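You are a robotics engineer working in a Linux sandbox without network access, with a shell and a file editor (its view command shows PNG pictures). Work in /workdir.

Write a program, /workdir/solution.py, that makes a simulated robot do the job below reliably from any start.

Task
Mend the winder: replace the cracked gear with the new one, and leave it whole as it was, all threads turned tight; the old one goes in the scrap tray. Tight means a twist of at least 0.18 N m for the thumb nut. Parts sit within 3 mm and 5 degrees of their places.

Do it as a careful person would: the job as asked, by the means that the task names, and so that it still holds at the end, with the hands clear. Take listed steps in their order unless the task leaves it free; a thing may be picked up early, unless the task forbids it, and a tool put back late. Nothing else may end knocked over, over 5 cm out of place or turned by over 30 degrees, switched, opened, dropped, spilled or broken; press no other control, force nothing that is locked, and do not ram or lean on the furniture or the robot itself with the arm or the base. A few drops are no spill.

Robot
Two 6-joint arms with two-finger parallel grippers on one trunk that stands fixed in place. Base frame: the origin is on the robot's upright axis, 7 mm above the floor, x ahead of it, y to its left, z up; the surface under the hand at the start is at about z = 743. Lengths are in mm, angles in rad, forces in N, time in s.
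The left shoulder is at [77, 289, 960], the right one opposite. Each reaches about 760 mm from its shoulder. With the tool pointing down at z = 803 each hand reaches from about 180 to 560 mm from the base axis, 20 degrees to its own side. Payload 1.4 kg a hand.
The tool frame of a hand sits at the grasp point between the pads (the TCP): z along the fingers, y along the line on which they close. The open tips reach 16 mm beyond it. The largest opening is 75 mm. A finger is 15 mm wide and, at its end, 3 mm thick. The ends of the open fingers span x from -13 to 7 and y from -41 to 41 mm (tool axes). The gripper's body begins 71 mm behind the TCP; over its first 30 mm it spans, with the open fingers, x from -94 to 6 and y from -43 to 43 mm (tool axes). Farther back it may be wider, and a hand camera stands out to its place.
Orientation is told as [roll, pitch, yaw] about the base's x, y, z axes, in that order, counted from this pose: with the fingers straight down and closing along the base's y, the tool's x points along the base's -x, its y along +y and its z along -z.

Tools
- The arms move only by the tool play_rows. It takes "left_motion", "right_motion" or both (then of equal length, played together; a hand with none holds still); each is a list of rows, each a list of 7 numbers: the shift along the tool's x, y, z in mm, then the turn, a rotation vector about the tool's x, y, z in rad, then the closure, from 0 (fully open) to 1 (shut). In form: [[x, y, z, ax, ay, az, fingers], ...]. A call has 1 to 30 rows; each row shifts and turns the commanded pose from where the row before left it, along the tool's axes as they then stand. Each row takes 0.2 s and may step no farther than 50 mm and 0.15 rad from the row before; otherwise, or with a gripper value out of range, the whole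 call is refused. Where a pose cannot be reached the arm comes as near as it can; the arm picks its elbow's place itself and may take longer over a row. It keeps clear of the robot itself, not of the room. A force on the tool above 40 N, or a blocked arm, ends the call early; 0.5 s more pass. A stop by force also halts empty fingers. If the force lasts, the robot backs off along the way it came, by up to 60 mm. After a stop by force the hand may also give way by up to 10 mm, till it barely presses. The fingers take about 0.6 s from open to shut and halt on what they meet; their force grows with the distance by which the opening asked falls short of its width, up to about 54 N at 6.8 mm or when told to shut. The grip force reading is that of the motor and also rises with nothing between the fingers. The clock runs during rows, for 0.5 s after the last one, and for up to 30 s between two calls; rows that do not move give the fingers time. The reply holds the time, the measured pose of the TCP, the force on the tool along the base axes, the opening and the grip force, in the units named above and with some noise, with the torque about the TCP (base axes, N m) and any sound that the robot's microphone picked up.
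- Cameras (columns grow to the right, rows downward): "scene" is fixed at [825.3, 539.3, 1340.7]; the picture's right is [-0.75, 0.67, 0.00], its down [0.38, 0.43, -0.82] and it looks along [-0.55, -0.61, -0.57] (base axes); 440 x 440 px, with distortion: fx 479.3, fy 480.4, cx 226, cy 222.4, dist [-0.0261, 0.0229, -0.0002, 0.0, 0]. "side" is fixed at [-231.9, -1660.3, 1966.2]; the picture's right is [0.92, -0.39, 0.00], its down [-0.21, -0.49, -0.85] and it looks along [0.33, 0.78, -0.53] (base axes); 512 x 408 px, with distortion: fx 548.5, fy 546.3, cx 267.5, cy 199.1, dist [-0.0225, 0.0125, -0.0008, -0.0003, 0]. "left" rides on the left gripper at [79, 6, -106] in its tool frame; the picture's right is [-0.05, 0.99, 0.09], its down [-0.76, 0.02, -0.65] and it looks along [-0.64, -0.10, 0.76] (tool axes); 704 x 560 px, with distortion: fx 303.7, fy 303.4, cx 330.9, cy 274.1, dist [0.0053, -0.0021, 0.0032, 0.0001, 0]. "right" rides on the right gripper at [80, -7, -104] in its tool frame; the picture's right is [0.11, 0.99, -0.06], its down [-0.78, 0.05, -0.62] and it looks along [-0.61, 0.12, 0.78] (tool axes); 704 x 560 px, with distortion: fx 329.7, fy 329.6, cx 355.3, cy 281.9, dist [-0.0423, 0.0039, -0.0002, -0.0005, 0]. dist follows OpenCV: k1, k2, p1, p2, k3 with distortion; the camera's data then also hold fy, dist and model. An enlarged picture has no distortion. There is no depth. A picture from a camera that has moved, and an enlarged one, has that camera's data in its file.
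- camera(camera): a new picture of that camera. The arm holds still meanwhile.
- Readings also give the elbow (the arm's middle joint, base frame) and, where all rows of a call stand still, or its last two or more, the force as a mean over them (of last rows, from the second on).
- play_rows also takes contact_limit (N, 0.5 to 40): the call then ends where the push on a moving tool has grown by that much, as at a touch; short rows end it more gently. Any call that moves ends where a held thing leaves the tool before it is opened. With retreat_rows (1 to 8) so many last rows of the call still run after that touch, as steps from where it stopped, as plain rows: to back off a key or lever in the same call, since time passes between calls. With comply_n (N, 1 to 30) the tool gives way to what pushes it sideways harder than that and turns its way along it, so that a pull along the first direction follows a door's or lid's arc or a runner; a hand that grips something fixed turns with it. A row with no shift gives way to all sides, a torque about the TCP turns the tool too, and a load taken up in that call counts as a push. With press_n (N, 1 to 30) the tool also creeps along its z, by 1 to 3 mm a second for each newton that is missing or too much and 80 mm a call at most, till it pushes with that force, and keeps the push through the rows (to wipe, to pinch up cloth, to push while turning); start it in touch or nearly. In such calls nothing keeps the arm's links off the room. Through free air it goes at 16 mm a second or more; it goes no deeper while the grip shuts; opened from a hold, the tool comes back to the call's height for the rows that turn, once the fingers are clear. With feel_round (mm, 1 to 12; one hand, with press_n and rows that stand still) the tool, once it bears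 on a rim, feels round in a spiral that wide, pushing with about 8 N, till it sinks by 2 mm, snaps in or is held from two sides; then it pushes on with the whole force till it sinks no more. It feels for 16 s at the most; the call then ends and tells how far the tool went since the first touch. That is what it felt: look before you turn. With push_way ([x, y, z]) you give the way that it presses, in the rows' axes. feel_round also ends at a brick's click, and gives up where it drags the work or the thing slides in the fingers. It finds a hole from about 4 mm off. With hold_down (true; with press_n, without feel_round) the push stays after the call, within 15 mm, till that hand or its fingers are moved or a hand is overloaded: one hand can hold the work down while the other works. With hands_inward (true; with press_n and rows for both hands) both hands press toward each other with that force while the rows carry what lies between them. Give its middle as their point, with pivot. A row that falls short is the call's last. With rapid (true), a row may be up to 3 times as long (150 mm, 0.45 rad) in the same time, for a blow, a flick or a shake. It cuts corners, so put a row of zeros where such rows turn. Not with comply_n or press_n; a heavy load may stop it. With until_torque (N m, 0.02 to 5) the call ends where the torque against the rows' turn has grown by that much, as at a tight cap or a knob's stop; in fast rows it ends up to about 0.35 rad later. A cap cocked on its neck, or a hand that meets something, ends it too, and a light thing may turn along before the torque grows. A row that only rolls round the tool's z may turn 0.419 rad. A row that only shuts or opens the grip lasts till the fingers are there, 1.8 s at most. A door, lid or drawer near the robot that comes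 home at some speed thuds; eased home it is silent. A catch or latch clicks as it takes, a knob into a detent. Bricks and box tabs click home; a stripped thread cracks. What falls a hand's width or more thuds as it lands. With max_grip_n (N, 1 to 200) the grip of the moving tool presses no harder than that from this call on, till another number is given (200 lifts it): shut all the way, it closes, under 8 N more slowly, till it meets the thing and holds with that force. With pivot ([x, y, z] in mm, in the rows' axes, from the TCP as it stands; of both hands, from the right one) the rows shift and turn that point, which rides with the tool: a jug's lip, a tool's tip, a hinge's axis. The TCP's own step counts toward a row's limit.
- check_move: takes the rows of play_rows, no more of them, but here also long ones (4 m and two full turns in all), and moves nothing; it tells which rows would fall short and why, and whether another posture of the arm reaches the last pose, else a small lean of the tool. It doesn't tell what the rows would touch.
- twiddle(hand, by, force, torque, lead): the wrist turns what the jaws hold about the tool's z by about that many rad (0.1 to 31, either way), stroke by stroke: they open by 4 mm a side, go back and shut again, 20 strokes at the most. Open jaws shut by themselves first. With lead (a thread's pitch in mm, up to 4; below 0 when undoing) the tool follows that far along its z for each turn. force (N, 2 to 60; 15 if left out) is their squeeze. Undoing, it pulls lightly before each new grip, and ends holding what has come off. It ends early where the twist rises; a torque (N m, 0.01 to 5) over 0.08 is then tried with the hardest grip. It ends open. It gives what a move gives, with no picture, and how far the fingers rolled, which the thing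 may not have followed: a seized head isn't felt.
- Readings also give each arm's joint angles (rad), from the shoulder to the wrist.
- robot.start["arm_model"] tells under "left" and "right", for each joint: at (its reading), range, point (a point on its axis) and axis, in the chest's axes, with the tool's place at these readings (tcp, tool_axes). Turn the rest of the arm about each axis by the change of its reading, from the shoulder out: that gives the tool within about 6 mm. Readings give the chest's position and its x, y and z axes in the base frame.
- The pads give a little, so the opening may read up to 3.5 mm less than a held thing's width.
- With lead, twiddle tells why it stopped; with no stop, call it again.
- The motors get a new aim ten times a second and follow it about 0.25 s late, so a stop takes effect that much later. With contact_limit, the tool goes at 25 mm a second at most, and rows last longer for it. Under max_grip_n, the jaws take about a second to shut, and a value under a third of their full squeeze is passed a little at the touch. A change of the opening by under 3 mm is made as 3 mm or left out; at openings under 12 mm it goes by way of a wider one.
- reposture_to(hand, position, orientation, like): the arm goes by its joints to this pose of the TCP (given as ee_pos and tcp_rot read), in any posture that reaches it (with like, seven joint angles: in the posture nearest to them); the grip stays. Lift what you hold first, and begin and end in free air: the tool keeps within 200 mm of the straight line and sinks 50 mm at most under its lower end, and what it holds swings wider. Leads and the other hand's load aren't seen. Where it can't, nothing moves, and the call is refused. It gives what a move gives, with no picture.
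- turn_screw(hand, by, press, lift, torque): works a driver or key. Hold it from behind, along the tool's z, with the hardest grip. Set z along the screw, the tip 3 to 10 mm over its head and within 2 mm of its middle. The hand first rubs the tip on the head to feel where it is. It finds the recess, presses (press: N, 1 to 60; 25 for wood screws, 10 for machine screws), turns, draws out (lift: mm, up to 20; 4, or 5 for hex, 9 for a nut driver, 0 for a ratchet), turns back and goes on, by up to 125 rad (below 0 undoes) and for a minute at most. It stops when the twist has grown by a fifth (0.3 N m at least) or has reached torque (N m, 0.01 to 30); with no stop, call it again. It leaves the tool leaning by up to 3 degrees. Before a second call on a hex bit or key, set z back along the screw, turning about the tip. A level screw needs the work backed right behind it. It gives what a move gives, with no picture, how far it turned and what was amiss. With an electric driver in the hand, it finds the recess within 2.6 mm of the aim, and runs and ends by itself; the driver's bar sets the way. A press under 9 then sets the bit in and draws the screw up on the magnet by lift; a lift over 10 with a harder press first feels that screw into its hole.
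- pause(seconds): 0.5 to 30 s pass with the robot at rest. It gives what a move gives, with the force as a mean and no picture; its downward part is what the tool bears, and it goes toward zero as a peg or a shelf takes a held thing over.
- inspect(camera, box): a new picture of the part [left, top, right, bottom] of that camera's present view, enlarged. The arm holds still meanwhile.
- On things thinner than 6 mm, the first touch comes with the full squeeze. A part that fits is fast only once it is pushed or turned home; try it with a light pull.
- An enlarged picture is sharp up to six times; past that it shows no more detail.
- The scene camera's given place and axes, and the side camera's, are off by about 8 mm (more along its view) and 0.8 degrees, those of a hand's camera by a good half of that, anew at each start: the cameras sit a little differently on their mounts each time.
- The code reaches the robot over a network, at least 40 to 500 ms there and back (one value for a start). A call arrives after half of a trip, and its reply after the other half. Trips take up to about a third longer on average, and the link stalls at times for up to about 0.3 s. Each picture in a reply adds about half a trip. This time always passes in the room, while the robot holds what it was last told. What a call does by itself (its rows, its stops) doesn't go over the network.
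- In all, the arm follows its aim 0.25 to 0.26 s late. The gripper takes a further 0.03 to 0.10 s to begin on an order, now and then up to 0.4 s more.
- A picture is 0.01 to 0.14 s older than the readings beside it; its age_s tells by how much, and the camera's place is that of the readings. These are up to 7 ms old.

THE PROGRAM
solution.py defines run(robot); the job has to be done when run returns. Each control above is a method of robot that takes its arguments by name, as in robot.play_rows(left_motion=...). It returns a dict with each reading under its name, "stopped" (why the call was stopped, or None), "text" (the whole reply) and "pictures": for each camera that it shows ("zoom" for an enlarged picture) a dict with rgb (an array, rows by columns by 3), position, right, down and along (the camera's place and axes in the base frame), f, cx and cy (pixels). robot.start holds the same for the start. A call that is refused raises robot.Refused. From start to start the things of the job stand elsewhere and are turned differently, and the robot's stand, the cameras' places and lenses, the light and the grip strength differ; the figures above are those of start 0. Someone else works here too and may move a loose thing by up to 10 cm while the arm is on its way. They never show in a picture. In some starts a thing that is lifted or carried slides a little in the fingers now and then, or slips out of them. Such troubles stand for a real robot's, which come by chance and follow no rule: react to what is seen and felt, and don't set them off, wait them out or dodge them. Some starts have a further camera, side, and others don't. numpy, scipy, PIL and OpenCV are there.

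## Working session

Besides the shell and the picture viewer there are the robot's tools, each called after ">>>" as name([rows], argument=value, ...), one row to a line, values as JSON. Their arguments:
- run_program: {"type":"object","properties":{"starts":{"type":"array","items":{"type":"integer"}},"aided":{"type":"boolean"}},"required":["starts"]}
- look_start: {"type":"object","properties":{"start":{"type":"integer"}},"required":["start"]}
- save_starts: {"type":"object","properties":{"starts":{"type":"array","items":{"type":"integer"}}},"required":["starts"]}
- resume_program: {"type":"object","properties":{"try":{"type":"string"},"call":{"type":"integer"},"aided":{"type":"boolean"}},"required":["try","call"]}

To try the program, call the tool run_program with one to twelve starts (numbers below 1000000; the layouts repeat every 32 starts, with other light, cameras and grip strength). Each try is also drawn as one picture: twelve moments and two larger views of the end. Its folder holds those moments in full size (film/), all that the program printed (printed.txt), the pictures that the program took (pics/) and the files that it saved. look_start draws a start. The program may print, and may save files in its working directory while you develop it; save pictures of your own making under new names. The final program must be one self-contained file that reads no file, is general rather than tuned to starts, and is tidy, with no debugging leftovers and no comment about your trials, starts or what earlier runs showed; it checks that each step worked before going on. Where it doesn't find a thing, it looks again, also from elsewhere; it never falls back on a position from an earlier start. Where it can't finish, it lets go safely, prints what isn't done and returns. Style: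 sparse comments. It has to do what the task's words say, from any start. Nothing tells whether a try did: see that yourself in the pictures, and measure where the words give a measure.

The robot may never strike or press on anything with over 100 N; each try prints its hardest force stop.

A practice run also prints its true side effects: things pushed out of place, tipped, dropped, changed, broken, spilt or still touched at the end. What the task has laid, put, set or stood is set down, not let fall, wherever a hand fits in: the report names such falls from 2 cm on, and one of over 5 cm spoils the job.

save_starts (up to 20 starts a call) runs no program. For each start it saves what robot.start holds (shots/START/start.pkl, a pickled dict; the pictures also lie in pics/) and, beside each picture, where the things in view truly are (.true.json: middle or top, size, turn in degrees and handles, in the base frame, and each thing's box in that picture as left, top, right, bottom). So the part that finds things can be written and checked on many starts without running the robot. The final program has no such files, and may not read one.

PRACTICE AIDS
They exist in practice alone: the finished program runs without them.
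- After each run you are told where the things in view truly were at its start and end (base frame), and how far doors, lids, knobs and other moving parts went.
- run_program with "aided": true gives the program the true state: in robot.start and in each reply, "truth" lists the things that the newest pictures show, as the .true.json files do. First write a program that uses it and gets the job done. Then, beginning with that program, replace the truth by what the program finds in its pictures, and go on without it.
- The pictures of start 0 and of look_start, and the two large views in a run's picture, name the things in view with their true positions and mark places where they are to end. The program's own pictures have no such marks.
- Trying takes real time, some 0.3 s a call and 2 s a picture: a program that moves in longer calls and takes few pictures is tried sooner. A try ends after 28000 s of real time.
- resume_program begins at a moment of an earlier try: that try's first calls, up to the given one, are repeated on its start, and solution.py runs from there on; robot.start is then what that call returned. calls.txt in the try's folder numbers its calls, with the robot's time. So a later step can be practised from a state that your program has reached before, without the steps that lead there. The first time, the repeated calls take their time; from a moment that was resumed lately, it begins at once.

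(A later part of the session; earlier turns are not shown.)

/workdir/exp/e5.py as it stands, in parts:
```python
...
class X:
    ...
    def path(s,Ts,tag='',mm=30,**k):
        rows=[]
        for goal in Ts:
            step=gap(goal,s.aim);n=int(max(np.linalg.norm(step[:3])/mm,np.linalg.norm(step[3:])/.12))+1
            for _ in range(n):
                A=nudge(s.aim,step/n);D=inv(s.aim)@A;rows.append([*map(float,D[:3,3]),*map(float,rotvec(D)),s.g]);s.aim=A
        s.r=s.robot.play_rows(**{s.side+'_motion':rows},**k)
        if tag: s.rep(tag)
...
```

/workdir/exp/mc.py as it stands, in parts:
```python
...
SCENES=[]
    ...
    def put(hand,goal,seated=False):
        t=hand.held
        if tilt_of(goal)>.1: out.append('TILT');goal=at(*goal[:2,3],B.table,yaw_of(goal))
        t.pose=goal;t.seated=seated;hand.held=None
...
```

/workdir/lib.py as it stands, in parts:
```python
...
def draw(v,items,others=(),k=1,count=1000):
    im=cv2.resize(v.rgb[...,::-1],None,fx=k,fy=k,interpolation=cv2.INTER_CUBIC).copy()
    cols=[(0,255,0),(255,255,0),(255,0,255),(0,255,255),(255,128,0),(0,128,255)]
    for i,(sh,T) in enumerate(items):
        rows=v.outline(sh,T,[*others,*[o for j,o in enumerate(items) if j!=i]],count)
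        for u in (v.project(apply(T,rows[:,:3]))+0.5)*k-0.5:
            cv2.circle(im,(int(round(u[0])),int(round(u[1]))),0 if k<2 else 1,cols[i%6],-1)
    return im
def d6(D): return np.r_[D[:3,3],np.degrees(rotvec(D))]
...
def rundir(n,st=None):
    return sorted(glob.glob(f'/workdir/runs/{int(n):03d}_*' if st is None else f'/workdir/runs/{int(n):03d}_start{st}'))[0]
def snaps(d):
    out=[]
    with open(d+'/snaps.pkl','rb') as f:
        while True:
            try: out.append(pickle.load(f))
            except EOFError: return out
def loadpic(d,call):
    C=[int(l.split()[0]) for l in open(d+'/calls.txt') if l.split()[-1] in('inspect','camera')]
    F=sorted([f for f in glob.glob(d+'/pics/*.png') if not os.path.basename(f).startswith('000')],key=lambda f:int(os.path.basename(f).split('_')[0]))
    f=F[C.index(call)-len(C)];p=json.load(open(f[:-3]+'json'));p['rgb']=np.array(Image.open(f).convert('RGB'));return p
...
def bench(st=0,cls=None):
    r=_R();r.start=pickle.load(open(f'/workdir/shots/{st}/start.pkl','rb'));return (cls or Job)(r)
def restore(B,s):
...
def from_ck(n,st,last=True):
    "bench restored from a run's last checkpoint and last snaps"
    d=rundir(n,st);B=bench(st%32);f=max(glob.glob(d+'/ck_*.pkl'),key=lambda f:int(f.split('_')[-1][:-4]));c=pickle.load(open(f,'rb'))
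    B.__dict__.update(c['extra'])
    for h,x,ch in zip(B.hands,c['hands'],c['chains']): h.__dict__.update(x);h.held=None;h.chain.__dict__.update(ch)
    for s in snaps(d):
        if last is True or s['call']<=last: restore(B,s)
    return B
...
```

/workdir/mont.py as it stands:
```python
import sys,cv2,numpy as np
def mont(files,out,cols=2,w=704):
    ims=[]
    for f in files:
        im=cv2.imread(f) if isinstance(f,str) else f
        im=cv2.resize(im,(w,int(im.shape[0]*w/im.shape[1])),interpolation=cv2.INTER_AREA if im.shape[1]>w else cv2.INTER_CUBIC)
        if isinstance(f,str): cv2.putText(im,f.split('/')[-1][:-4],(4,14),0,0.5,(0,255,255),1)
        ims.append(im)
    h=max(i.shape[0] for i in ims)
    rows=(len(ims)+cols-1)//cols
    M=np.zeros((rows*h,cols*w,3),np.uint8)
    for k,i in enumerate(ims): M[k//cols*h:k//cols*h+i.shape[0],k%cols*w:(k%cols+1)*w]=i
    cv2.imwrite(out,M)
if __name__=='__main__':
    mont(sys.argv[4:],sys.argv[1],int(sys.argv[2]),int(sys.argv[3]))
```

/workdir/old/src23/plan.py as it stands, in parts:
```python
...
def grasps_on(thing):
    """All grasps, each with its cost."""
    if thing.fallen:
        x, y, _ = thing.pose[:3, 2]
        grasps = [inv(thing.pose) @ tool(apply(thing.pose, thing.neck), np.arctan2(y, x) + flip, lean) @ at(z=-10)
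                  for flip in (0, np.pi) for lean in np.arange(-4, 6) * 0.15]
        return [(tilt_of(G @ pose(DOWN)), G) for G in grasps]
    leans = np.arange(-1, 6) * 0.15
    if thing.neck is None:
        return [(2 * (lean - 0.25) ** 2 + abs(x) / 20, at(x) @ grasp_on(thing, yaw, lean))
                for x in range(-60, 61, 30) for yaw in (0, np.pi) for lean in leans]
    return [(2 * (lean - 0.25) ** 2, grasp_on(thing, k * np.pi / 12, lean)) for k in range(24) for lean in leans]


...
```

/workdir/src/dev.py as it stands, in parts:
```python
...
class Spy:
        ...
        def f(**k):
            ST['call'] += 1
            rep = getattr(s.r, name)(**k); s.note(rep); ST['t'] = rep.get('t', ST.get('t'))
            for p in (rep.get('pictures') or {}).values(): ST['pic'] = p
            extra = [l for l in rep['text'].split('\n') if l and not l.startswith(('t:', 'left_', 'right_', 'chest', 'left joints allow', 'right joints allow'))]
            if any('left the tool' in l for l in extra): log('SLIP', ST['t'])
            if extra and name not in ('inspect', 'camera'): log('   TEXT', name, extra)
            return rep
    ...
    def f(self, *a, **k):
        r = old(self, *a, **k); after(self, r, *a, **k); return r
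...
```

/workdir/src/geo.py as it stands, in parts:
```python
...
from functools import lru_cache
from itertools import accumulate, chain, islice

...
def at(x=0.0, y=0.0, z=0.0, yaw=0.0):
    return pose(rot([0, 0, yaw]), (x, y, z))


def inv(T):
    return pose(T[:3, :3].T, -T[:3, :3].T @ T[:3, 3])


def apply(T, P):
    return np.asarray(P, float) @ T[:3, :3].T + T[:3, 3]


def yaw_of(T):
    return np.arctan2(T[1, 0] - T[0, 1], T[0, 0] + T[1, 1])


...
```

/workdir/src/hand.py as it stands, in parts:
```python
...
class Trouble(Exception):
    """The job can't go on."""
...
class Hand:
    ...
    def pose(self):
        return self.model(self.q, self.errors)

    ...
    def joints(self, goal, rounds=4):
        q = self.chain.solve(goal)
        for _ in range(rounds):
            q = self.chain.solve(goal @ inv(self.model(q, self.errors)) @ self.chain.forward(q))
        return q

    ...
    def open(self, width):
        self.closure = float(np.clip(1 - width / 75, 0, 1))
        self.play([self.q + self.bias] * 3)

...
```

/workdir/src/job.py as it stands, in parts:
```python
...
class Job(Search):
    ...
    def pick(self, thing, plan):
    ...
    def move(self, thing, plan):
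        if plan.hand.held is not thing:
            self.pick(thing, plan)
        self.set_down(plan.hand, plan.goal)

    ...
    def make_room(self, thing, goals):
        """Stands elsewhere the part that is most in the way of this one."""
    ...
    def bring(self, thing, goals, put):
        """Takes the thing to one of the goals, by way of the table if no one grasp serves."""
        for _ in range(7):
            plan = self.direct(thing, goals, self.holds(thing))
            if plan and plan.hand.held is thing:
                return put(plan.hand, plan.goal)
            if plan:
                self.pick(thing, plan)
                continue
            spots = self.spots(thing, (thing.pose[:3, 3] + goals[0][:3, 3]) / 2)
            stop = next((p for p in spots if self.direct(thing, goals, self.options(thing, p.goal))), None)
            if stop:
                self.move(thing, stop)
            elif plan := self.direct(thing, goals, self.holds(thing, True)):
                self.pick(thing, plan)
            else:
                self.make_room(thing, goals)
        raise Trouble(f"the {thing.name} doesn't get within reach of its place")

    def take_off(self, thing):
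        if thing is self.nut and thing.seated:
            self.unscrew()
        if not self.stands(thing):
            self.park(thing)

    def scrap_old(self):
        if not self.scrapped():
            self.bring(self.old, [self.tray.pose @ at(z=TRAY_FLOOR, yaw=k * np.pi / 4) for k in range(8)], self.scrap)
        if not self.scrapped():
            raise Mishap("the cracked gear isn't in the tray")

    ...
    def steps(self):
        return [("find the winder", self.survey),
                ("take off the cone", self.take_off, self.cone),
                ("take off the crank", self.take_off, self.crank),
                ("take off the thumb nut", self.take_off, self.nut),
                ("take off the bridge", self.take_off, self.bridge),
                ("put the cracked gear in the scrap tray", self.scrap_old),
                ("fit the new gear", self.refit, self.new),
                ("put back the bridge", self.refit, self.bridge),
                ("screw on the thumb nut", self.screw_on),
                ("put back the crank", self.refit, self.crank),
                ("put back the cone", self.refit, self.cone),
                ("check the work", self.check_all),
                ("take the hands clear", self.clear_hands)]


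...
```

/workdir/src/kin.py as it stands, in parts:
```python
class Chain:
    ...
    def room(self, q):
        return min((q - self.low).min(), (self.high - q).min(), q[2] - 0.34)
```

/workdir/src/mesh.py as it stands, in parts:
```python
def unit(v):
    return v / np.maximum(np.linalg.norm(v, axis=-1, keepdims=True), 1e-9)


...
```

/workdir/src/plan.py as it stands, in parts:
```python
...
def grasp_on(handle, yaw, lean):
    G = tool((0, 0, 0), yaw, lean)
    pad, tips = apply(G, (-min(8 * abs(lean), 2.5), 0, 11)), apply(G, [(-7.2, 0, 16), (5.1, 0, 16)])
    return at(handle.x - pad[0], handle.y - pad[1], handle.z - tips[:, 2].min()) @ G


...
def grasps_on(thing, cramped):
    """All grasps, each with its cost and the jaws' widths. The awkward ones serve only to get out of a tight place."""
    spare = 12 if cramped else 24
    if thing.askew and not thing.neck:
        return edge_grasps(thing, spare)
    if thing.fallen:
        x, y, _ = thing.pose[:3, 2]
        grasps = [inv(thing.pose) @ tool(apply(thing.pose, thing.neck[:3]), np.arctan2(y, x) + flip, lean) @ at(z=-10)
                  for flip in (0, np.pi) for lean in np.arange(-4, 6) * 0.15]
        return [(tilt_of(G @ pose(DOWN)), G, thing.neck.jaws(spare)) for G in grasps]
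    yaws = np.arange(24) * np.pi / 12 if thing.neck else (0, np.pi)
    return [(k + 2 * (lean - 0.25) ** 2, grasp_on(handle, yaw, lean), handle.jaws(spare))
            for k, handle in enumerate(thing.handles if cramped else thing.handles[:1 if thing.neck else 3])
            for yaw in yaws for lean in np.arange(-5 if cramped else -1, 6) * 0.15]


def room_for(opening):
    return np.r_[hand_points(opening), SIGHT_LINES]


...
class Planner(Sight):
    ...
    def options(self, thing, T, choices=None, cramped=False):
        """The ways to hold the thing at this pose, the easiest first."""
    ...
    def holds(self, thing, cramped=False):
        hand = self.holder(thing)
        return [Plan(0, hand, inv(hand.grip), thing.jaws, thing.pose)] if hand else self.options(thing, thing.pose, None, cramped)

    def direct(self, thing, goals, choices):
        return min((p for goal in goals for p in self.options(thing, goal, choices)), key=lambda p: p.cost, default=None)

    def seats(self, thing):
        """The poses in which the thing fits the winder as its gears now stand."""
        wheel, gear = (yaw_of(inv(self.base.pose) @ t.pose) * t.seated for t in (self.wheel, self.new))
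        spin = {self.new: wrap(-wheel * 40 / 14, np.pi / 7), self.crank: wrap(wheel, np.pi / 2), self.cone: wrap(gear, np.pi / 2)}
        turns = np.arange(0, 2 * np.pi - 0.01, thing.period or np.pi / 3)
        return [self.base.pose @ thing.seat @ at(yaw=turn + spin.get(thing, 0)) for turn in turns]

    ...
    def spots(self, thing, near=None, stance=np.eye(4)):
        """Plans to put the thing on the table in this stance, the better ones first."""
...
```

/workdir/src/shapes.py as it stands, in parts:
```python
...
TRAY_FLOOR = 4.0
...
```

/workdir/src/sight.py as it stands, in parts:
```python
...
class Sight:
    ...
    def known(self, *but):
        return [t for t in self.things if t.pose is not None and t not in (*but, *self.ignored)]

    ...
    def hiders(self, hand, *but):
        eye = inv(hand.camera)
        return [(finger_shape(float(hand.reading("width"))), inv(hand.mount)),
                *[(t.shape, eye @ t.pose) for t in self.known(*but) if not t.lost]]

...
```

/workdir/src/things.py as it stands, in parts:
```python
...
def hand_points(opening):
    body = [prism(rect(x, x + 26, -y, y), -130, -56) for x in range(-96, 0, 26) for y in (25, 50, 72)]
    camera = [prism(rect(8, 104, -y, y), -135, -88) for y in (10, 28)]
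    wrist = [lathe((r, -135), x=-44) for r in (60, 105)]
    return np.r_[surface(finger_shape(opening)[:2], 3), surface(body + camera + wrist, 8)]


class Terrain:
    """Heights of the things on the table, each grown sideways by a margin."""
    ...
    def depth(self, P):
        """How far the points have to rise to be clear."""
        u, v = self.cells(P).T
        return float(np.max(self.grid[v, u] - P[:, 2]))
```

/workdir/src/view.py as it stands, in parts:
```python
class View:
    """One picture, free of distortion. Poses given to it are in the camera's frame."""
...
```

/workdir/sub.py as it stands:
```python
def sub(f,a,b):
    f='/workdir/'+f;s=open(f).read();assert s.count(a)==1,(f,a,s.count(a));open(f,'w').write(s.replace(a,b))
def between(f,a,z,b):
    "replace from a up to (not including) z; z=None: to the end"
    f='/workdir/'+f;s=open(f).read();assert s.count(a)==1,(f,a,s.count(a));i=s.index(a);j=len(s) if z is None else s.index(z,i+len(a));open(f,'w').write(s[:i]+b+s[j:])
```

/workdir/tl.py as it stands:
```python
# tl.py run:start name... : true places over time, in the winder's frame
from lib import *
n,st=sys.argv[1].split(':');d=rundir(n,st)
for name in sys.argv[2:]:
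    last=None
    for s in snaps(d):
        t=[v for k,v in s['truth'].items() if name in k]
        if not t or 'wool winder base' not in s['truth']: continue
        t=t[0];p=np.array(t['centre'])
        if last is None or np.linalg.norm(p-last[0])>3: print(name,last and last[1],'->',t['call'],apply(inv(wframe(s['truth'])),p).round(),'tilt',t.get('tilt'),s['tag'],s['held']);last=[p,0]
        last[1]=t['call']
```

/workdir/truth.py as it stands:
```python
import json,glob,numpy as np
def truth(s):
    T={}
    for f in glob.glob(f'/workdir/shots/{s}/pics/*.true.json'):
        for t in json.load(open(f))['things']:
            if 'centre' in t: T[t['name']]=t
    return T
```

```bash
cd /workdir && grep -E "CHECKPOINT|MISHAP|set down|DEV" runs/028_start171/log.txt | cut -c1-100 | head -40; ./py tl.py 28:171 "cracked gear" | head -20; cat > /tmp/t12.py <<'E'
from lib import *
B=from_ck(28,171,True);t=B.old
print(d6(B.tray.pose),d6(B.leaflet.pose),[h.chain.foot for h in B.hands],[h.errors[9:15] for h in B.hands])
goals=[B.tray.pose @ at(z=TRAY_FLOOR, yaw=k * np.pi / 4) for k in range(8)]
h=B.hands[0]
for lean in (.3,.45,.6,.75,.9,1.05):
  for dx in (0,15,30):
    g=B.tray.pose@at(x=dx,z=TRAY_FLOOR)
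    x,y,_=g[:3,3]-h.chain.foot
    G=pose(p=g[:3,3])@grasp_on(t.handles[0],np.arctan2(y,x),lean)
    print(lean,dx,np.hypot(x,y).round(),[round(h.chain.room(h.joints(at(z=z)@G)),2) for z in (0,47)],round(Terrain(B.known(t),B.table,6).depth(apply(G,room_for(45))),1))
E
./py /tmp/t12.py | head -30
```

```text
[44] CHECKPOINT find the winder 121 81.8
[59] set down [-6.4 0.58 -0.18 0.3 0.82 0.36]
[64] CHECKPOINT take off the cone 199 141.1
[81] set down [1.9 0.05 -0.05 0.06 -0. 0.08]
[86] CHECKPOINT take off the crank 272 198.4
[222] set down [1.49 0.19 -0.11 0.13 0.05 -0. ]
[227] CHECKPOINT take off the thumb nut 947 587.0
[251] set down [-0.67 -1.12 -0.23 -0.24 0.22 -0.07]
[256] CHECKPOINT take off the bridge 1061 674.5
[275] set down [-2.91 -1.14 1.17 -0.36 0.38 0.21]
[300] DEV DROP new gear
[303] MISHAP the new gear slipped from the fingers
[332] set down [-1.56 -0.38 0.63 -0.11 0.5 -0.23]
[356] set down [-1.38 -0.08 0.73 0.09 0.27 0.22]
[381] set down [1.28 0.21 0.66 0. -0.02 -0.04]
[406] set down [0.34 0.25 0.54 -0.18 0.12 0.08]
[429] set down [-0.89 0.24 0.45 -0.16 0.19 0.08]
[454] set down [-1.19 0.29 0.66 -0.21 0.09 0.21]
[477] set down [-0.73 -0.06 0.65 -0.14 0.07 -0.06]
cracked gear None -> 8 [55.  4. 36.] tilt 0 winder None
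cracked gear 269 -> 272 [57.  3. 81.] tilt 1 cracked gear cracked gear
cracked gear 272 -> 274 [177. -43.  37.] tilt 0 cracked gear cracked gear
cracked gear 274 -> 276 [179. -42.  16.] tilt 0 cracked gear cracked gear
[700.64 127.98 757.28  -0.07  -0.28  32.73] [ 511.65 -165.93  754.99   -0.     -0.   -133.22] [array([ 59.88, 300.12, 960.1 ]), array([  60.12, -299.88,  960.1 ])] [array([10.99, 17.75, -3.08, -0.  , -0.01, -0.04]), array([-8.49, 17.38, -4.11,  0.  , -0.  , -0.03])]
0.3 0 663.0 [np.float64(-0.07), np.float64(-0.07)] -13.6
0.3 15 674.0 [np.float64(-0.07), np.float64(-0.07)] -13.7
0.3 30 684.0 [np.float64(-0.07), np.float64(-0.07)] 0.5
0.45 0 663.0 [np.float64(-0.07), np.float64(-0.07)] -13.6
0.45 15 674.0 [np.float64(-0.07), np.float64(-0.07)] -13.7
0.45 30 684.0 [np.float64(-0.07), np.float64(-0.07)] -1.5
0.6 0 663.0 [np.float64(-0.07), np.float64(-0.07)] -13.6
0.6 15 674.0 [np.float64(-0.07), np.float64(-0.07)] -13.7
0.6 30 684.0 [np.float64(-0.07), np.float64(-0.07)] -6.0
0.75 0 663.0 [np.float64(0.16), np.float64(0.06)] -5.5
0.75 15 674.0 [np.float64(-0.02), np.float64(-0.07)] -8.6
0.75 30 684.0 [np.float64(-0.07), np.float64(-0.07)] -8.3
0.9 0 663.0 [np.float64(0.51), np.float64(0.48)] 18.6
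0.9 15 674.0 [np.float64(0.42), np.float64(0.38)] 8.8
0.9 30 684.0 [np.float64(0.31), np.float64(0.26)] 13.2
1.05 0 663.0 [np.float64(0.73), np.float64(0.72)] 42.8
1.05 15 674.0 [np.float64(0.65), np.float64(0.64)] 34.9
1.05 30 684.0 [np.float64(0.57), np.float64(0.56)] 34.4
```

```bash
cd /workdir && cat > /tmp/t13.py <<'E'
from lib import *
R={}
for d in sorted(glob.glob('/workdir/runs/0[12]*')):
    if not os.path.exists(d+'/snaps.pkl'): continue
    st=int(d.split('start')[-1].split('_')[0])
    if st in R: continue
    o={}
    try:
      with open(d+'/snaps.pkl','rb') as f:
        while len(o)<2:
            s=pickle.load(f)
            for k in('scrap tray','new gear'):
                if k in s['truth'] and k not in o: c=np.array(s['truth'][k]['centre'][:2]);o[k]=min(np.linalg.norm(c-(60,y)) for y in(300,-300))
    except Exception: continue
    R[st]=o
for k in('scrap tray','new gear'): print(k,len(R),sorted([(round(o[k]),s%32) for s,o in R.items()])[::-1][:14])
E
./py /tmp/t13.py | head; cat exp/mc.py | head -70
```

```text
scrap tray 72 [(651, 11), (651, 11), (498, 15), (498, 15), (474, 9), (474, 9), (474, 9), (474, 9), (474, 9), (467, 5), (461, 2), (461, 2), (461, 2), (460, 15)]
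new gear 72 [(635, 4), (635, 4), (635, 4), (635, 4), (589, 12), (589, 12), (589, 12), (589, 12), (589, 12), (584, 6), (584, 6), (584, 6), (584, 6), (584, 6)]
# offline Monte Carlo of the planner: mixed layouts, things moved at random.  mc.py x first last [chance]
from lib import *
SCENES=[]
for d in sorted(glob.glob('/workdir/runs/02[13]_*')+glob.glob('/workdir/runs/019_*')):
    F=sorted(glob.glob(d+'/ck_*.pkl'),key=lambda f:int(f.split('_')[-1][:-4]))
    if F and int(d.split('start')[-1])%32 not in [s for s,_ in SCENES]: SCENES.append((int(d.split('start')[-1])%32,F[0]))
def warp(m,D):
    M=np.c_[D[:2,:2],(D[:2,:2]@(0,-900)+D[:2,3]+(0,900))/2]
    return cv2.warpAffine(m.astype(np.uint8),M,m.shape[::-1],flags=cv2.INTER_NEAREST,borderMode=cv2.BORDER_REPLICATE)>0
def scene(seed):
    rng=np.random.default_rng(seed)
    while True:
        st,f=SCENES[seed%len(SCENES)];c=pickle.load(open(f,'rb'));B=bench(st)
        if c['things']['new gear'][0] is None or c['things']['scrap tray'][0] is None: seed+=1;continue
        W=c['things']['winder'][0];D=nudge(np.eye(4),np.r_[rng.normal(0,(25,45)),0,0,0,rng.normal(0,0.12)],W[:3,3])
        for t in B.things:
            T=c['things'][t.name][0];t.pose=None if T is None else D@T
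        for h,x in zip(B.hands,c['hands']): h.errors=x['errors']
        B.top,B.bare=warp(c['extra']['top'],D),warp(c['extra']['bare'],D)
        if not 355<B.base.pose[0,3]<520 or B.top[450,90]: continue
        far=[np.linalg.norm((t.pose[:3,3]-h.chain.foot)[:2]) for t,h in zip((B.tray,B.new),B.hands)]
        if max(far)<610 and min(B.tray.pose[0,3],B.new.pose[0,3])>230: return B,rng,st
def shove(B,thing,rng):
    ter=Terrain(B.known(thing),B.table,6)
    for _ in range(100):
        a=rng.uniform(0,7);T=at(*rng.uniform(50,100)*np.array([np.cos(a),np.sin(a)]))@thing.pose
        P=apply(T,thing.points);u,v=Terrain.cells(P).T
        if ter.grid[v,u].max()<B.table+1 and B.top[v,u].all(): thing.pose=T;return True
def simulate(seed,chance):
    B,rng,st=scene(seed);t0=time.time();out=[f'{seed} s{st}'];left=[3]
    def desc(p): return f"{p.hand.side[0]}{np.degrees(tilt_of(p.grasp@pose(DOWN))):.0f}"
    def pick(thing,plan):
        if left[0] and B.stands(thing) and rng.random()<chance and shove(B,thing,rng):
            left[0]-=1;out.append('MOVE '+thing.name[:5]);raise Mishap('moved')
        out.append(thing.name[:5]+' '+desc(plan));plan.hand.held=thing;thing.seated=False;plan.hand.grip=inv(plan.grasp)
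        if hasattr(plan,'jaws'):
            thing.jaws=plan.jaws
            if plan.jaws!=thing.handles[0].jaws(): out[-1]+=f'*{plan.jaws[0]}'
    def put(hand,goal,seated=False):
        t=hand.held
        if tilt_of(goal)>.1: out.append('TILT');goal=at(*goal[:2,3],B.table,yaw_of(goal))
        t.pose=goal;t.seated=seated;hand.held=None
    def unscrew():
        B.ready_nut() if hasattr(B,'ready_nut') else None
        h,g,lo,hi=B.stroke();out.append(f'stroke {h.side[0]} {hi-lo:.1f}');h.held=B.nut;h.grip=inv(at(yaw=hi)@g);B.nut.seated=False
    def screw_on():
        B.bring(B.nut,B.seats(B.nut),B.start_nut);h,g,lo,hi=B.stroke();out.append(f'stroke {h.side[0]} {hi-lo:.1f}')
    B.pick=pick;B.set_down=B.scrap=put;B.fit=B.start_nut=lambda h,g:put(h,g,True);B.unscrew=unscrew;B.screw_on=screw_on
    B.robot.Refused=ZeroDivisionError
    try:
        for name,*step in B.steps()[1:-2]: B.persist(*step)
    except Trouble as e: out.append('!!!'+str(e));picture(B,f'/tmp/mc{seed}.png')
    print(' | '.join(out),f't{time.time()-t0:.0f}',flush=True)
    return B
def picture(B,f):
    im=np.dstack([B.bare*120+B.top*60]*3).astype(np.uint8)
    for k,t in enumerate(B.known()):
        u,v=Terrain.cells(apply(t.pose,t.points)).T;im[v,u]=[(0,0,255),(0,255,0),(255,0,0),(0,255,255),(255,0,255),(255,255,0)][k%6]
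    for h in B.hands: cv2.circle(im,tuple(int(x) for x in Terrain.cells(h.chain.foot)),5,(255,255,255),-1)
    im=np.ascontiguousarray(im.transpose(1,0,2)[380:20:-1,700:150:-1]);cv2.putText(im,f[5:-4],(5,20),0,.7,(0,255,255),2);cv2.imwrite(f,im)
if len(sys.argv)>3:
    for seed in range(int(sys.argv[2]),int(sys.argv[3])): simulate(seed,float(sys.argv[4]))
```

```bash
cd /workdir && cat src/kin.py | head -60; cat > /tmp/t12.py <<'E'
from lib import *
B=from_ck(28,171,True);t=B.old;h=B.hands[0];h.errors*=0
t.pose=at();own=None
for flip in (0,1):
 for lean in (.45,.6,.75,.8,.85,.9,1.0,1.1,1.2,1.3):
    G=grasp_on(t.handles[0],flip*np.pi,lean*(1-2*flip));best=[0,0]
    for r in range(500,800,4):
        T=at(60+r,300,750)@G
        if min(h.chain.room(h.joints(at(z=z)@T)) for z in (0,47))>.04: best[0]=r
        if min(h.chain.room(h.joints(at(z=z)@T)) for z in (0,20))>.04: best[1]=r
    t.pose=at(400,0,0);own=Terrain([t],-np.inf,2)
    print(flip,lean,best,'lowest',apply(G,hand_points(45))[:,2].min().round(),'own',round(own.depth(apply(t.pose@G,hand_points(45))),1))
E
./py /tmp/t12.py | head -30
```

```text
class Chain:
    """One arm: swing, three bends in an upright plane, wrist roll and spin."""

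    def __init__(self, start, side):
        m = start["arm_model"][side]
        used = [i for i, a in enumerate(m["axis"]) if np.any(a)]
        chest = pose(np.array(start["chest axes"]).T, start["chest position"])
        points = apply(chest, np.array(m["point"])[used])
        axes = unit(np.array(m["axis"])[used] @ chest[:3, :3].T)
        self.foot = np.r_[points[0, :2], points[1, 2]]
        swing = np.arctan2(-axes[1, 0], axes[1, 1])
        plane = inv(at(*self.foot, swing))
        points, axes = apply(plane, points), axes @ plane[:3, :3].T
        tcp = plane @ chest @ pose(rot(rotvec(np.array(m["tool_axes"]).T)), m["tcp"])
        along = np.linalg.lstsq(np.c_[axes[4], -axes[5]], points[5] - points[4], rcond=None)[0]
        wrist = points[4] + along[0] * axes[4]
        pitch, roll, spin = self.wrist_angles(tcp[:3, :3])
        self.shoulder = points[1, 0]
        self.upper, self.fore = np.linalg.norm(np.diff(points[1:4], axis=0), axis=1)
        self.drop = rot([0, -pitch, 0]) @ (wrist - points[3]) * [1, 0, 1]
        self.wrist = apply(inv(tcp), wrist)
        self.tip = pose(DOWN) @ pose(p=-self.wrist)
        signs = np.sign([axes[0, 2], *axes[1:4, 1], axes[4] @ rot([0, pitch, 0])[:, 0], -axes[5] @ tcp[:3, 2]])
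        spans = np.array(m["range"])[used] - np.array(m["at"])[used, None]
        self.low, self.high = np.sort(self.solve(inv(plane) @ tcp)[:, None] + signs[:, None] * spans).T

    @staticmethod
    def wrist_angles(R):
        R = R @ DOWN
        return np.arctan2(R[0, 2], R[2, 2]), np.arcsin(np.clip(-R[1, 2], -1, 1)), np.arctan2(R[1, 0], R[1, 1])

    def frames(self, q):
        links = [at(*self.foot, q[0]), pose(rot([0, q[1], 0]), (self.shoulder, 0, 0)),
                 pose(rot([0, q[2], 0]), (self.upper, 0, 0)), pose(rot([0, q[3], 0]), (self.fore, 0, 0)),
                 pose(rot([q[4], 0, 0]), self.drop), at(yaw=q[5]), self.tip]
        return list(accumulate(links, np.matmul))

    def forward(self, q):
        return self.frames(q)[-1]

    def jacobian(self, q):
        *joints, tip = self.frames(q)
        axes = np.array([T[:3, k] for T, k in zip(joints, (2, 1, 1, 1, 0, 2))])
        return np.c_[np.cross(axes, [tip[:3, 3] - T[:3, 3] for T in joints]), axes].T

    def solve(self, goal):
        """Joint angles for a tool pose; out of reach, the elbow comes out nearly straight."""
        w = apply(goal, self.wrist) - self.foot
        swing = np.arctan2(w[1], w[0])
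        pitch, roll, spin = self.wrist_angles(rot([0, 0, -swing]) @ goal[:3, :3])
        x, _, z = np.array([np.hypot(w[0], w[1]) - self.shoulder, 0, w[2]]) - rot([0, pitch, 0]) @ self.drop
        bend = np.arccos(np.clip((x * x + z * z - self.upper ** 2 - self.fore ** 2) / (2 * self.upper * self.fore), -1, 0.965))
        lift = np.arctan2(-z, x) - np.arctan2(self.fore * np.sin(bend), self.upper + self.fore * np.cos(bend))
        return np.array([swing, lift, bend, pitch - lift - bend, roll, spin])

    def room(self, q):
        return min((q - self.low).min(), (self.high - q).min(), q[2] - 0.34)
0 0.45 [588, 592] lowest 13.0 own -3.0
0 0.6 [624, 628] lowest 13.0 own -3.0
0 0.75 [660, 664] lowest 13.0 own -3.0
0 0.8 [672, 676] lowest 13.0 own -3.0
0 0.85 [684, 684] lowest 7.0 own -3.0
0 0.9 [692, 696] lowest 0.0 own -3.0
0 1.0 [712, 712] lowest -14.0 own -3.0
0 1.1 [728, 728] lowest -28.0 own -3.0
0 1.2 [740, 740] lowest -41.0 own -3.0
0 1.3 [748, 748] lowest -54.0 own -3.0
1 0.45 [0, 0] lowest 13.0 own -3.0
1 0.6 [0, 0] lowest 13.0 own -3.0
1 0.75 [0, 0] lowest 5.0 own -3.0
1 0.8 [0, 0] lowest -1.0 own -3.0
1 0.85 [0, 0] lowest -6.0 own -3.0
1 0.9 [0, 0] lowest -12.0 own -2.5
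1 1.0 [0, 0] lowest -25.0 own -1.1
1 1.1 [0, 0] lowest -45.0 own 0.3
1 1.2 [0, 0] lowest -64.0 own 2.5
1 1.3 [0, 0] lowest -83.0 own 4.1
```

```bash
cd /workdir && cat > /tmp/e.py <<'E'
from sub import *
between('src/job.py','''        for _ in range(7):
            plan = self.direct(thing, goals, self.holds(thing))''','''        raise Trouble(f"the {thing.name} doesn't get within''','''        for _ in range(7):
            plan, last = self.next_leg(thing, goals)
            if not plan:
                self.make_room(thing, goals)
            elif not last:
                self.move(thing, plan)
            elif plan.hand.held is thing:
                return put(plan.hand, plan.goal)
            else:
                self.pick(thing, plan)
''')
sub('src/job.py','[self.tray.pose @ at(z=TRAY_FLOOR, yaw=k * np.pi / 4) for k in range(8)], self.scrap)','self.tray_spots(), self.scrap)')
between('src/plan.py','''    def direct(self, thing, goals, choices):''','''    def seats(''','''    def direct(self, thing, goals, choices, cramped=False):
        return min((p for goal in goals for p in self.options(thing, goal, choices, cramped)), key=lambda p: p.cost, default=None)

    def next_leg(self, thing, goals):
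        """A plan to one of the goals, or else to a place on the table from which there is one; and which of the two."""
        stops = self.spots(thing, (thing.pose[:3, 3] + goals[0][:3, 3]) / 2)
        for cramped, stops in zip((False, True), tee(stops)):
            if plan := self.direct(thing, goals, self.holds(thing, cramped), cramped):
                return plan, True
            for stop in stops:
                if self.direct(thing, goals, self.options(thing, stop.goal, None, cramped), cramped):
                    return stop, False
        return None, False

    def tray_spots(self):
        """Poses for a gear in the tray: in its middle, or toward the arm where the tray stands far off."""
        way = min((apply(inv(self.tray.pose), hand.chain.foot)[:2] for hand in self.hands), key=np.linalg.norm)
        x, y = np.clip(unit(way) * max(0, np.linalg.norm(way) - 600), (-27, -13), (27, 13))
        return [self.tray.pose @ at(x, y, TRAY_FLOOR, k * np.pi / 4) for k in range(8)]

''')
sub('src/geo.py','chain, islice','chain, islice, tee')
sub('src/plan.py','''    return [(k + 2 * (lean''','''    leans = [*np.arange(-5, 6) * 0.15, 0.82, 0.88] if cramped else np.arange(-1, 6) * 0.15
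    return [(k + 2 * (lean''')
sub('src/plan.py','for lean in np.arange(-5 if cramped else -1, 6) * 0.15]','for lean in leans]')
sub('exp/mc.py','if max(far)<610 and','if FAR<max(far) and far[0]<715 and far[1]<685 and')
sub('exp/mc.py','SCENES=[]','SCENES=[];FAR=float(os.environ.get("FAR",0))')
sub('exp/mc.py','''        far=[np''','''        if FAR: seed+=1
        far=[np''')
E
./py /tmp/e.py; export OMP_NUM_THREADS=1 OPENBLAS_NUM_THREADS=1 FAR=630; (timeout 550 ./py exp/mc.py x 0 12 0 > /tmp/o0 2>&1 & timeout 550 ./py exp/mc.py x 20 32 0 > /tmp/o1 2>&1; wait); cut -c1-220 /tmp/o0 /tmp/o1 | head -24
```

```text
0 s4 | cone r26 | crank r26 | stroke l 3.2 | bridg r34 | crack r26 | new g r47*21 | new g r43 | bridg r34 | thumb l9 | stroke l 3.2 | crank r26 | cone r26 t18
1 s4 | cone r17 | crank r26 | stroke l 3.2 | bridg r26 | crack r17 | new g r43 | bridg r26 | thumb l9 | stroke l 3.2 | crank r26 | cone r17 t14
2 s4 | cone r26 | crank r26 | stroke l 3.2 | bridg r17 | crack l26 | new g r43 | bridg r17 | thumb l9 | stroke l 3.2 | crank r26 | cone r26 t14
3 s4 | cone r26 | crank r26 | stroke l 3.2 | bridg r34 | crack r26 | new g r47*21 | new g r43 | bridg r26 | thumb l9 | stroke l 3.2 | crank r26 | cone r26 t18
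4 s4 | cone r17 | crank r26 | stroke l 3.2 | bridg r34 | crack r17 | new g r47*21 | new g r43 | bridg r34 | thumb l9 | stroke l 3.2 | crank r26 | cone r17 t20
5 s4 | cone r17 | crank r26 | stroke l 3.2 | bridg r26 | crack r17 | new g r43 | bridg r26 | thumb l9 | stroke l 3.2 | crank r26 | cone r17 t15
6 s4 | cone r26 | crank r26 | stroke l 3.2 | bridg r34 | crack l17 | bridg r43 | new g r50*21 | new g r43 | bridg r43 | thumb l0 | stroke l 3.2 | crank r26 | cone r26 t27
7 s4 | cone r17 | crank r26 | stroke l 3.2 | bridg r26 | crack l26 | new g r43 | bridg r26 | thumb l9 | stroke l 3.2 | crank r26 | cone r17 t15
8 s7 | cone r26 | crank r17 | stroke r 3.2 | bridg r34 | crack r26 | new g r34 | bridg r34 | thumb r17 | stroke r 3.2 | crank r17 | cone r26 t15
9 s4 | cone r26 | crank r26 | stroke l 3.2 | !!!there is no room to move the bridge t78
10 s4 | cone r17 | crank r26 | stroke l 3.2 | bridg r26 | crack r26 | new g r43 | bridg r26 | thumb l9 | stroke l 3.2 | crank r26 | cone r17 t15
11 s4 | cone r17 | crank r26 | stroke l 3.2 | bridg r26 | crack r17 | new g r43 | bridg r26 | thumb l9 | stroke l 3.2 | crank r26 | cone r17 t17
20 s4 | cone r26 | crank r26 | stroke l 3.2 | bridg r17 | crack l17 | new g r43 | bridg r17 | thumb l9 | stroke l 3.2 | crank r26 | cone r26 t14
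21 s4 | cone r17 | crank r26 | stroke l 3.2 | bridg r26 | crack r17 | new g r43 | bridg r26 | thumb r17 | stroke l 3.2 | crank r26 | cone r17 t14
22 s4 | cone r17 | crank r26 | stroke l 3.2 | bridg r26 | crack l17 | new g r43 | bridg r26 | thumb r17 | stroke l 3.2 | crank r26 | cone r17 t15
23 s4 | cone r26 | crank l17 | stroke l 3.2 | bridg r34 | crack l26 | new g r43 | bridg r34 | thumb r17 | stroke l 3.2 | crank l17 | cone r26 t14
24 s4 | cone r26 | crank r26 | stroke l 3.2 | !!!there is no room to move the bridge t83
25 s4 | cone r26 | crank r26 | stroke l 3.2 | bridg r43 | crack l17 | new g r47*21 | new g r43 | bridg r43 | thumb l0 | stroke l 3.2 | crank r26 | cone r26 t18
26 s6 | cone l17 | crank l9 | stroke l 3.2 | bridg l34 | crack l9 | new g l43 | bridg l26 | thumb l9 | stroke l 3.2 | crank l9 | cone l9 t14
27 s4 | cone r26 | crank r26 | stroke l 3.2 | bridg r43*38 | crack l26 | bridg r43 | bridg r43 | bridg r43 | bridg r43 | bridg r43 | bridg r43 | bridg r43 | !!!the new gear doesn't get within reach of its place t84
28 s6 | cone r26 | crank l26 | stroke l 3.2 | bridg r26 | crack r26 | new g r34 | bridg r26 | thumb l9 | stroke l 3.2 | crank l26 | cone r26 t16
29 s4 | cone r17 | crank r26 | stroke l 3.2 | bridg r26 | crack r26 | new g r43 | bridg r26 | thumb l9 | stroke l 3.2 | crank r26 | cone r17 t16
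30 s4 | cone r17 | crank r26 | stroke l 3.2 | bridg r26 | crack r17 | new g r43 | bridg r26 | thumb r26 | stroke l 3.2 | crank r26 | cone r17 t16
31 s4 | cone r17 | crank r26 | stroke l 3.2 | bridg r34 | crack r17 | new g r47*21 | new g r43 | bridg r34 | thumb l9 | stroke l 3.2 | crank r26 | cone r17 t19
```

```bash
cd /workdir && cat > /tmp/e.py <<'E'
from sub import *
between('exp/mc.py',"for d in sorted(glob.glob('/workdir/runs/02[13]","def warp","""for d in sorted(glob.glob('/workdir/runs/02[4678]_*'))[::-1]:
    F=sorted(glob.glob(d+'/ck_*.pkl'),key=lambda f:int(f.split('_')[-1][:-4]))
    if len(F)>1 and int(d.split('start')[-1])%32 not in [s for s,_ in SCENES]: SCENES.append((int(d.split('start')[-1])%32,F[:2]))
""")
between('exp/mc.py',"c=pickle.load(open(f,'rb'));B=bench(st)","        W=c[","""c,c2=(pickle.load(open(x,'rb')) for x in f);B=bench(st)
        for k in('new gear','scrap tray'): c['things'][k]=c2['things'][k]
""")
sub('exp/mc.py','rng.normal(0,0.12)]','rng.normal(0,0.3)]')
sub('exp/mc.py','far[0]<715 and far[1]<685','far[0]<690 and far[1]<660 and abs(yaw_of(B.base.pose)+1.57)<.87')
sub('exp/mc.py',"out=[f'{seed} s{st}']","out=[f'{seed} s{st} '+str([int(np.linalg.norm((t.pose[:3,3]-h.chain.foot)[:2])) for t,h in zip((B.tray,B.new),B.hands)])]")
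E
./py /tmp/e.py; export OMP_NUM_THREADS=1 OPENBLAS_NUM_THREADS=1 FAR=600; (timeout 570 ./py exp/mc.py x 0 22 0 > /tmp/o0 2>&1 & timeout 570 ./py exp/mc.py x 22 44 0 > /tmp/o1 2>&1; wait); cat /tmp/o0 /tmp/o1 | wc -l; cat /tmp/o0 /tmp/o1 | grep -E '!!!|Error|\[6' | cut -c1-250 | head -24
```

```text
26
1 s12 [207, 626] | cone r26 | crank r17 | stroke l 3.2 | bridg r26 | crack r26 | cone r26 | cone r26 | cone r26 | cone r26 | cone r26 | cone r26 | cone r26 | !!!the new gear doesn't get within reach of its place t59
4 s12 [223, 644] | cone r26 | crank r17 | stroke l 3.2 | crank r43 | bridg r26 | crack r26 | cone r26 | cone r26 | cone r26 | cone r26 | cone r26 | cone r26 | cone r26 | !!!the new gear doesn't get within reach of its place t109
5 s12 [205, 636] | cone r26 | crank r17 | stroke l 3.2 | crank r26 | cone r26 | crank r43 | !!!there is no room for the bridge t156
8 s9 [606, 351] | cone r17 | crank l17 | stroke l 2.6 | bridg r17 | crack l26 | new g r17 | bridg r17 | thumb l17 | stroke l 2.6 | crank l17 | cone r17 t15
9 s11 [634, 313] | cone r17 | crank l26 | stroke l 2.3 | bridg r17 | crack l34 | new g r17 | bridg r9 | thumb l26 | stroke l 2.3 | crank l26 | cone r17 t15
22 s11 [649, 336] | cone r17 | crank l26 | stroke l 2.4 | bridg r17 | crack l34*21 | new g r17 | bridg r17 | thumb l26 | stroke l 2.4 | crank l17 | cone r17 t34
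23 s9 [618, 353] | cone r17 | crank l26 | stroke l 2.4 | bridg r17 | crack l26 | new g r17 | bridg r9 | thumb l17 | stroke l 2.4 | crank l26 | cone r17 t13
24 s9 [652, 303] | cone r17 | crank l17 | stroke l 2.7 | bridg r17 | crack l34 | new g r17 | bridg r17 | thumb l17 | stroke l 2.7 | crank l17 | cone r17 t13
29 s11 [652, 375] | cone l17 | crank l17 | stroke l 3.2 | bridg r34 | crack l34*21 | new g l26 | bridg r34 | thumb l17 | stroke l 3.2 | crank l17 | cone l17 t33
30 s12 [237, 631] | cone r26 | crank r17 | stroke l 3.2 | crank r17 | crank r34 | bridg r26 | crack r17 | cone r26 | cone r26 | cone r26 | cone r26 | cone r26 | cone r26 | cone r26 | !!!the new gear doesn't get within reach of its place t153
31 s11 [644, 306] | cone r17 | crank l26 | stroke l 2.4 | bridg r17 | crack l34 | new g r17 | bridg r9 | thumb l26 | stroke l 2.4 | crank l17 | cone r17 t14
32 s11 [625, 284] | cone l26 | crank l26 | stroke l 2.7 | bridg r17 | crack l34*21 | new g r9 | bridg r9 | thumb l17 | stroke l 2.7 | crank l26 | cone l26 t39
33 s11 [620, 366] | cone l34 | crank l26 | stroke l 2.4 | bridg r17 | crack l34 | new g r17 | bridg r9 | thumb l26 | stroke l 2.4 | crank l26 | cone l34 t14
34 s11 [675, 362] | cone l34 | crank r26 | stroke l 1.7 | bridg r17 | crack l43*21 | new g r17 | bridg r9 | thumb l26 | stroke l 1.7 | crank r17 | cone l34 t37
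35 s11 [601, 312] | cone l17 | crank r26 | stroke l 3.2 | bridg r17 | crack l34 | new g r17 | bridg r17 | thumb l9 | stroke l 3.2 | crank r26 | cone l17 t16
36 s11 [636, 270] | cone l26 | crank r34 | stroke l 2.8 | bridg r17 | crack l34*21 | new g r9 | bridg r9 | thumb l17 | stroke l 2.8 | crank r26 | cone l17 t27
37 s15 [607, 412] | cone r17 | crank l26 | stroke l 3.2 | bridg r17 | crack l34 | new g r17 | bridg r9 | thumb l17 | stroke l 3.2 | crank l26 | cone r17 t16
```

```bash
cd /workdir && ./py -c "
from mont import mont
mont(['/tmp/mc%d.png'%k for k in (1,4,5,30)],'/tmp/m.png',2,600)"; cat exp/mc1.py
```

```text
import sys;A=sys.argv[1:];sys.argv=sys.argv[:1]
exec(open('/workdir/exp/mc.py').read())
for s in A: simulate(int(s),0.5)
```

View /tmp/m.png

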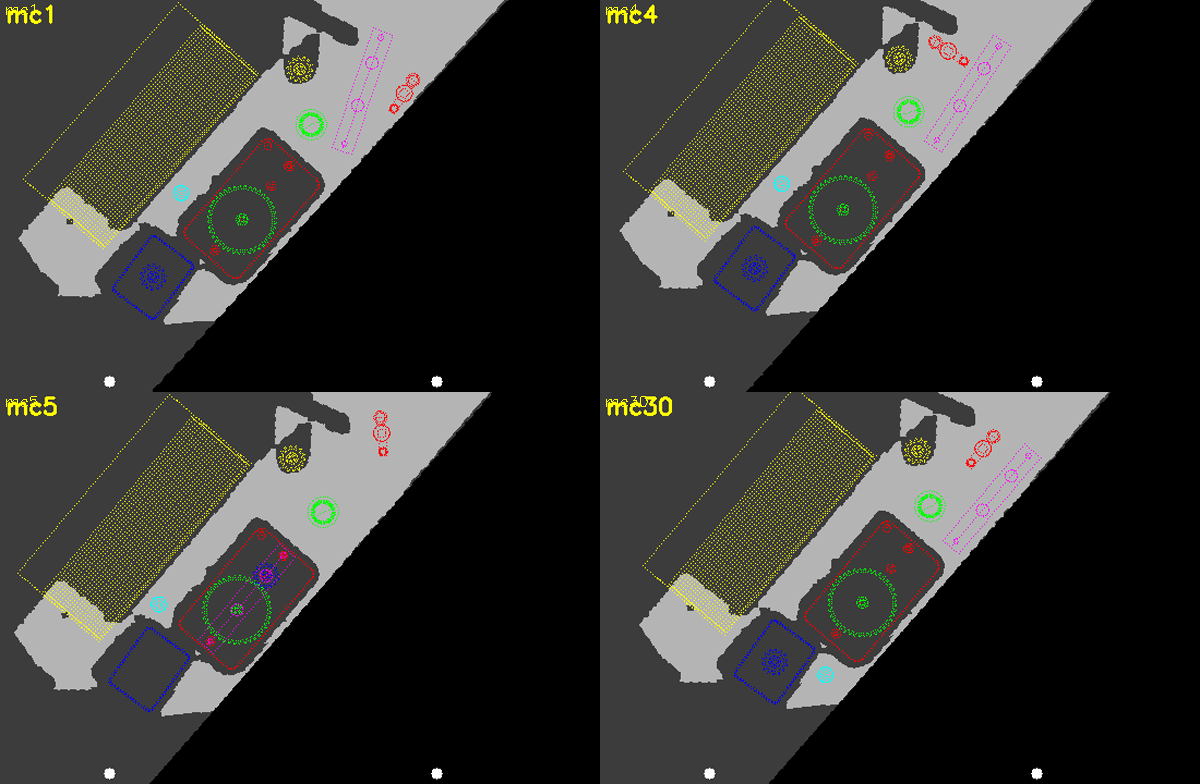

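```bash
cd /workdir && cat > /tmp/e.py <<'E'
from sub import *
sub('src/job.py','''    def take_off(self, thing):''','''    def fetch_new(self):
        """Brings the new gear nearer if the arm needs so long a lane to it that the parts would find no room."""
        if min(np.linalg.norm((self.new.middle - hand.chain.foot)[:2]) for hand in self.hands) > 595:
            for plan in islice(self.spots(self.new, self.base.middle), 1):
                self.move(self.new, plan)

    def take_off(self, thing):''')
sub('src/job.py','''                ("take off the cone"''','''                ("fetch the new gear", self.fetch_new),
                ("take off the cone"''')
sub('exp/mc1.py','0.5)','float(os.environ.get("CH",0)))')
E
./py /tmp/e.py; grep -h -E '\[[0-9]+, 6' /tmp/o0 /tmp/o1 | cut -d' ' -f1 | tr '\n' ' '; export OMP_NUM_THREADS=1 OPENBLAS_NUM_THREADS=1 FAR=600; (timeout 570 ./py exp/mc1.py 1 4 0 2 3 6 > /tmp/o0 2>&1 & timeout 570 ./py exp/mc1.py 5 30 7 25 26 27 28 > /tmp/o1 2>&1; wait); cat /tmp/o0 /tmp/o1 | cut -c1-250 | head -24
```

```text
0 1 2 3 4 5 6 7 25 26 27 28 30 1 s12 [207, 626] | new g r43 | cone r26 | crank r17 | stroke l 3.2 | new g r34 | bridg r26 | crack r26 | new g r34 | bridg r26 | thumb l26 | stroke l 3.2 | crank r17 | cone r26 t65
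4 s12 [223, 644] | new g r43 | cone r26 | crank r26*30 | stroke l 3.2 | cone l43 | bridg r26*38 | crack r26 | new g r34 | bridg r26 | thumb l9 | stroke l 3.2 | crank r26 | cone l43 t100
0 s12 [232, 600] | new g r34 | cone r17 | crank r17 | stroke l 3.2 | cone r17 | new g r26*21 | cone r17 | !!!there is no room for the bridge t194
2 s4 [305, 601] | new g r34 | cone r17 | crank r17 | stroke l 3.2 | bridg r26 | crack l26 | new g r17 | bridg r26 | thumb l9 | stroke l 3.2 | crank r17 | cone r17 t21
3 s4 [282, 618] | new g r43 | cone r17 | crank r26 | stroke l 3.2 | bridg r26 | crack l26 | new g r26 | bridg r17 | thumb l9 | stroke l 3.2 | crank r26 | cone r17 t20
6 s2 [337, 618] | new g r34 | cone r34 | crank l17 | stroke l 3.2 | bridg l26 | crack l34 | new g r26 | bridg l17 | thumb l17 | stroke l 3.2 | crank l17 | cone r34 t19
5 s12 [205, 636] | new g r43 | cone r26 | crank r17 | stroke l 3.2 | !!!there is no room to move the bridge t81
30 s12 [237, 631] | new g r43 | cone r17 | crank l26*30 | stroke l 3.2 | cone r26 | cone r34 | bridg r26 | crack r17 | new g r26 | bridg r26 | thumb l9 | stroke l 3.2 | crank l17 | cone r34 t128
7 s4 [276, 637] | new g r43 | cone r17 | crank r26 | stroke l 3.2 | bridg r26 | crack l17 | new g r26 | bridg r26 | thumb l9 | stroke l 3.2 | crank r26 | cone r17 t19
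25 s3 [301, 628] | new g r34 | cone r26 | crank l17 | stroke l 3.2 | bridg l17 | crack l17 | new g r26 | bridg l17 | thumb l17 | stroke l 3.2 | crank l17 | cone r26 t17
26 s6 [294, 646] | new g r43 | cone r43 | crank r34 | stroke l 3.2 | bridg l17 | crack l17 | new g l34 | bridg l9 | thumb l17 | stroke l 3.2 | crank r34 | cone r43 t17
27 s9 [390, 600] | new g r34 | cone r26 | crank l17 | stroke l 3.2 | bridg l17 | crack l17 | new g r26 | bridg l9 | thumb l9 | stroke l 3.2 | crank l9 | cone r26 t20
28 s12 [273, 652] | new g r43*21 | cone r17 | crank r17 | stroke l 3.2 | crank r26 | crank r34 | bridg r26 | crack l17 | new g r26 | bridg r26 | thumb l17 | stroke l 3.2 | crank r34 | cone r17 t121
```

```bash
cd /workdir && sed -i 's/for hand in self.hands) > 595:/for hand in self.hands) > 615:/' src/job.py; ./py -c "
from mont import mont
mont(['/tmp/mc%d.png'%k for k in (0,5)],'/tmp/m.png',2,600)"
```

```text
(no output)
```

View /tmp/m.png

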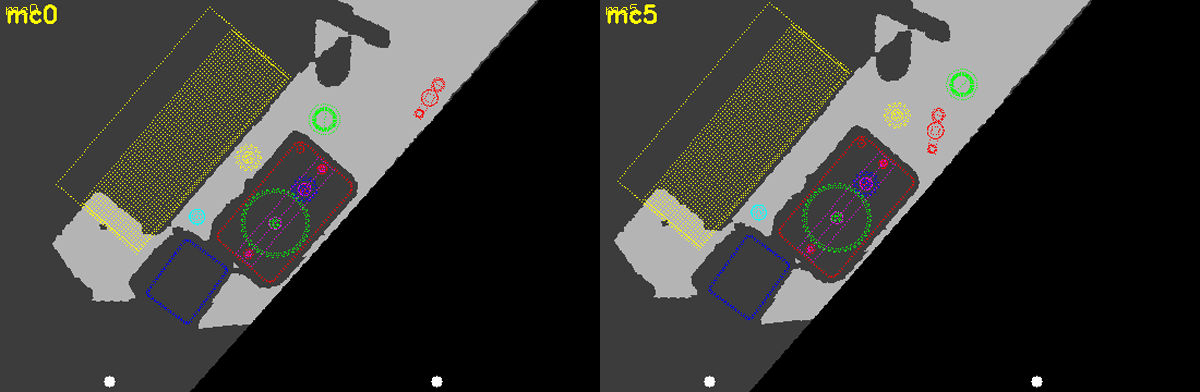

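```bash
cd /workdir; cat > /tmp/t7.py <<'E'
from lib import *
ims=[]
for st,c,n in ((175,212,'bridge'),(160,553,'crank'),(161,303,'new'),(162,71,'cone'),(163,97,'crank'),(164,967,'nut'),(168,341,'nut'),(172,423,'nut')):
    d=rundir(28,st);B=bench(st%32)
    s=[s for s in snaps(d) if s['call']>=c][0];h=restore(B,s);v=View(loadpic(d,c));t=getattr(B,n)
    im=draw(v,[(t.shape,inv(h.camera)@t.pose)],B.hiders(h,t),k=2,count=200);cv2.putText(im,f'{st}:{c}',(10,50),0,2,(0,255,255),3);ims.append(im)
mont(ims,'/tmp/m.png',4,480)
E
./py /tmp/t7.py | head
```

```text
(no output)
```

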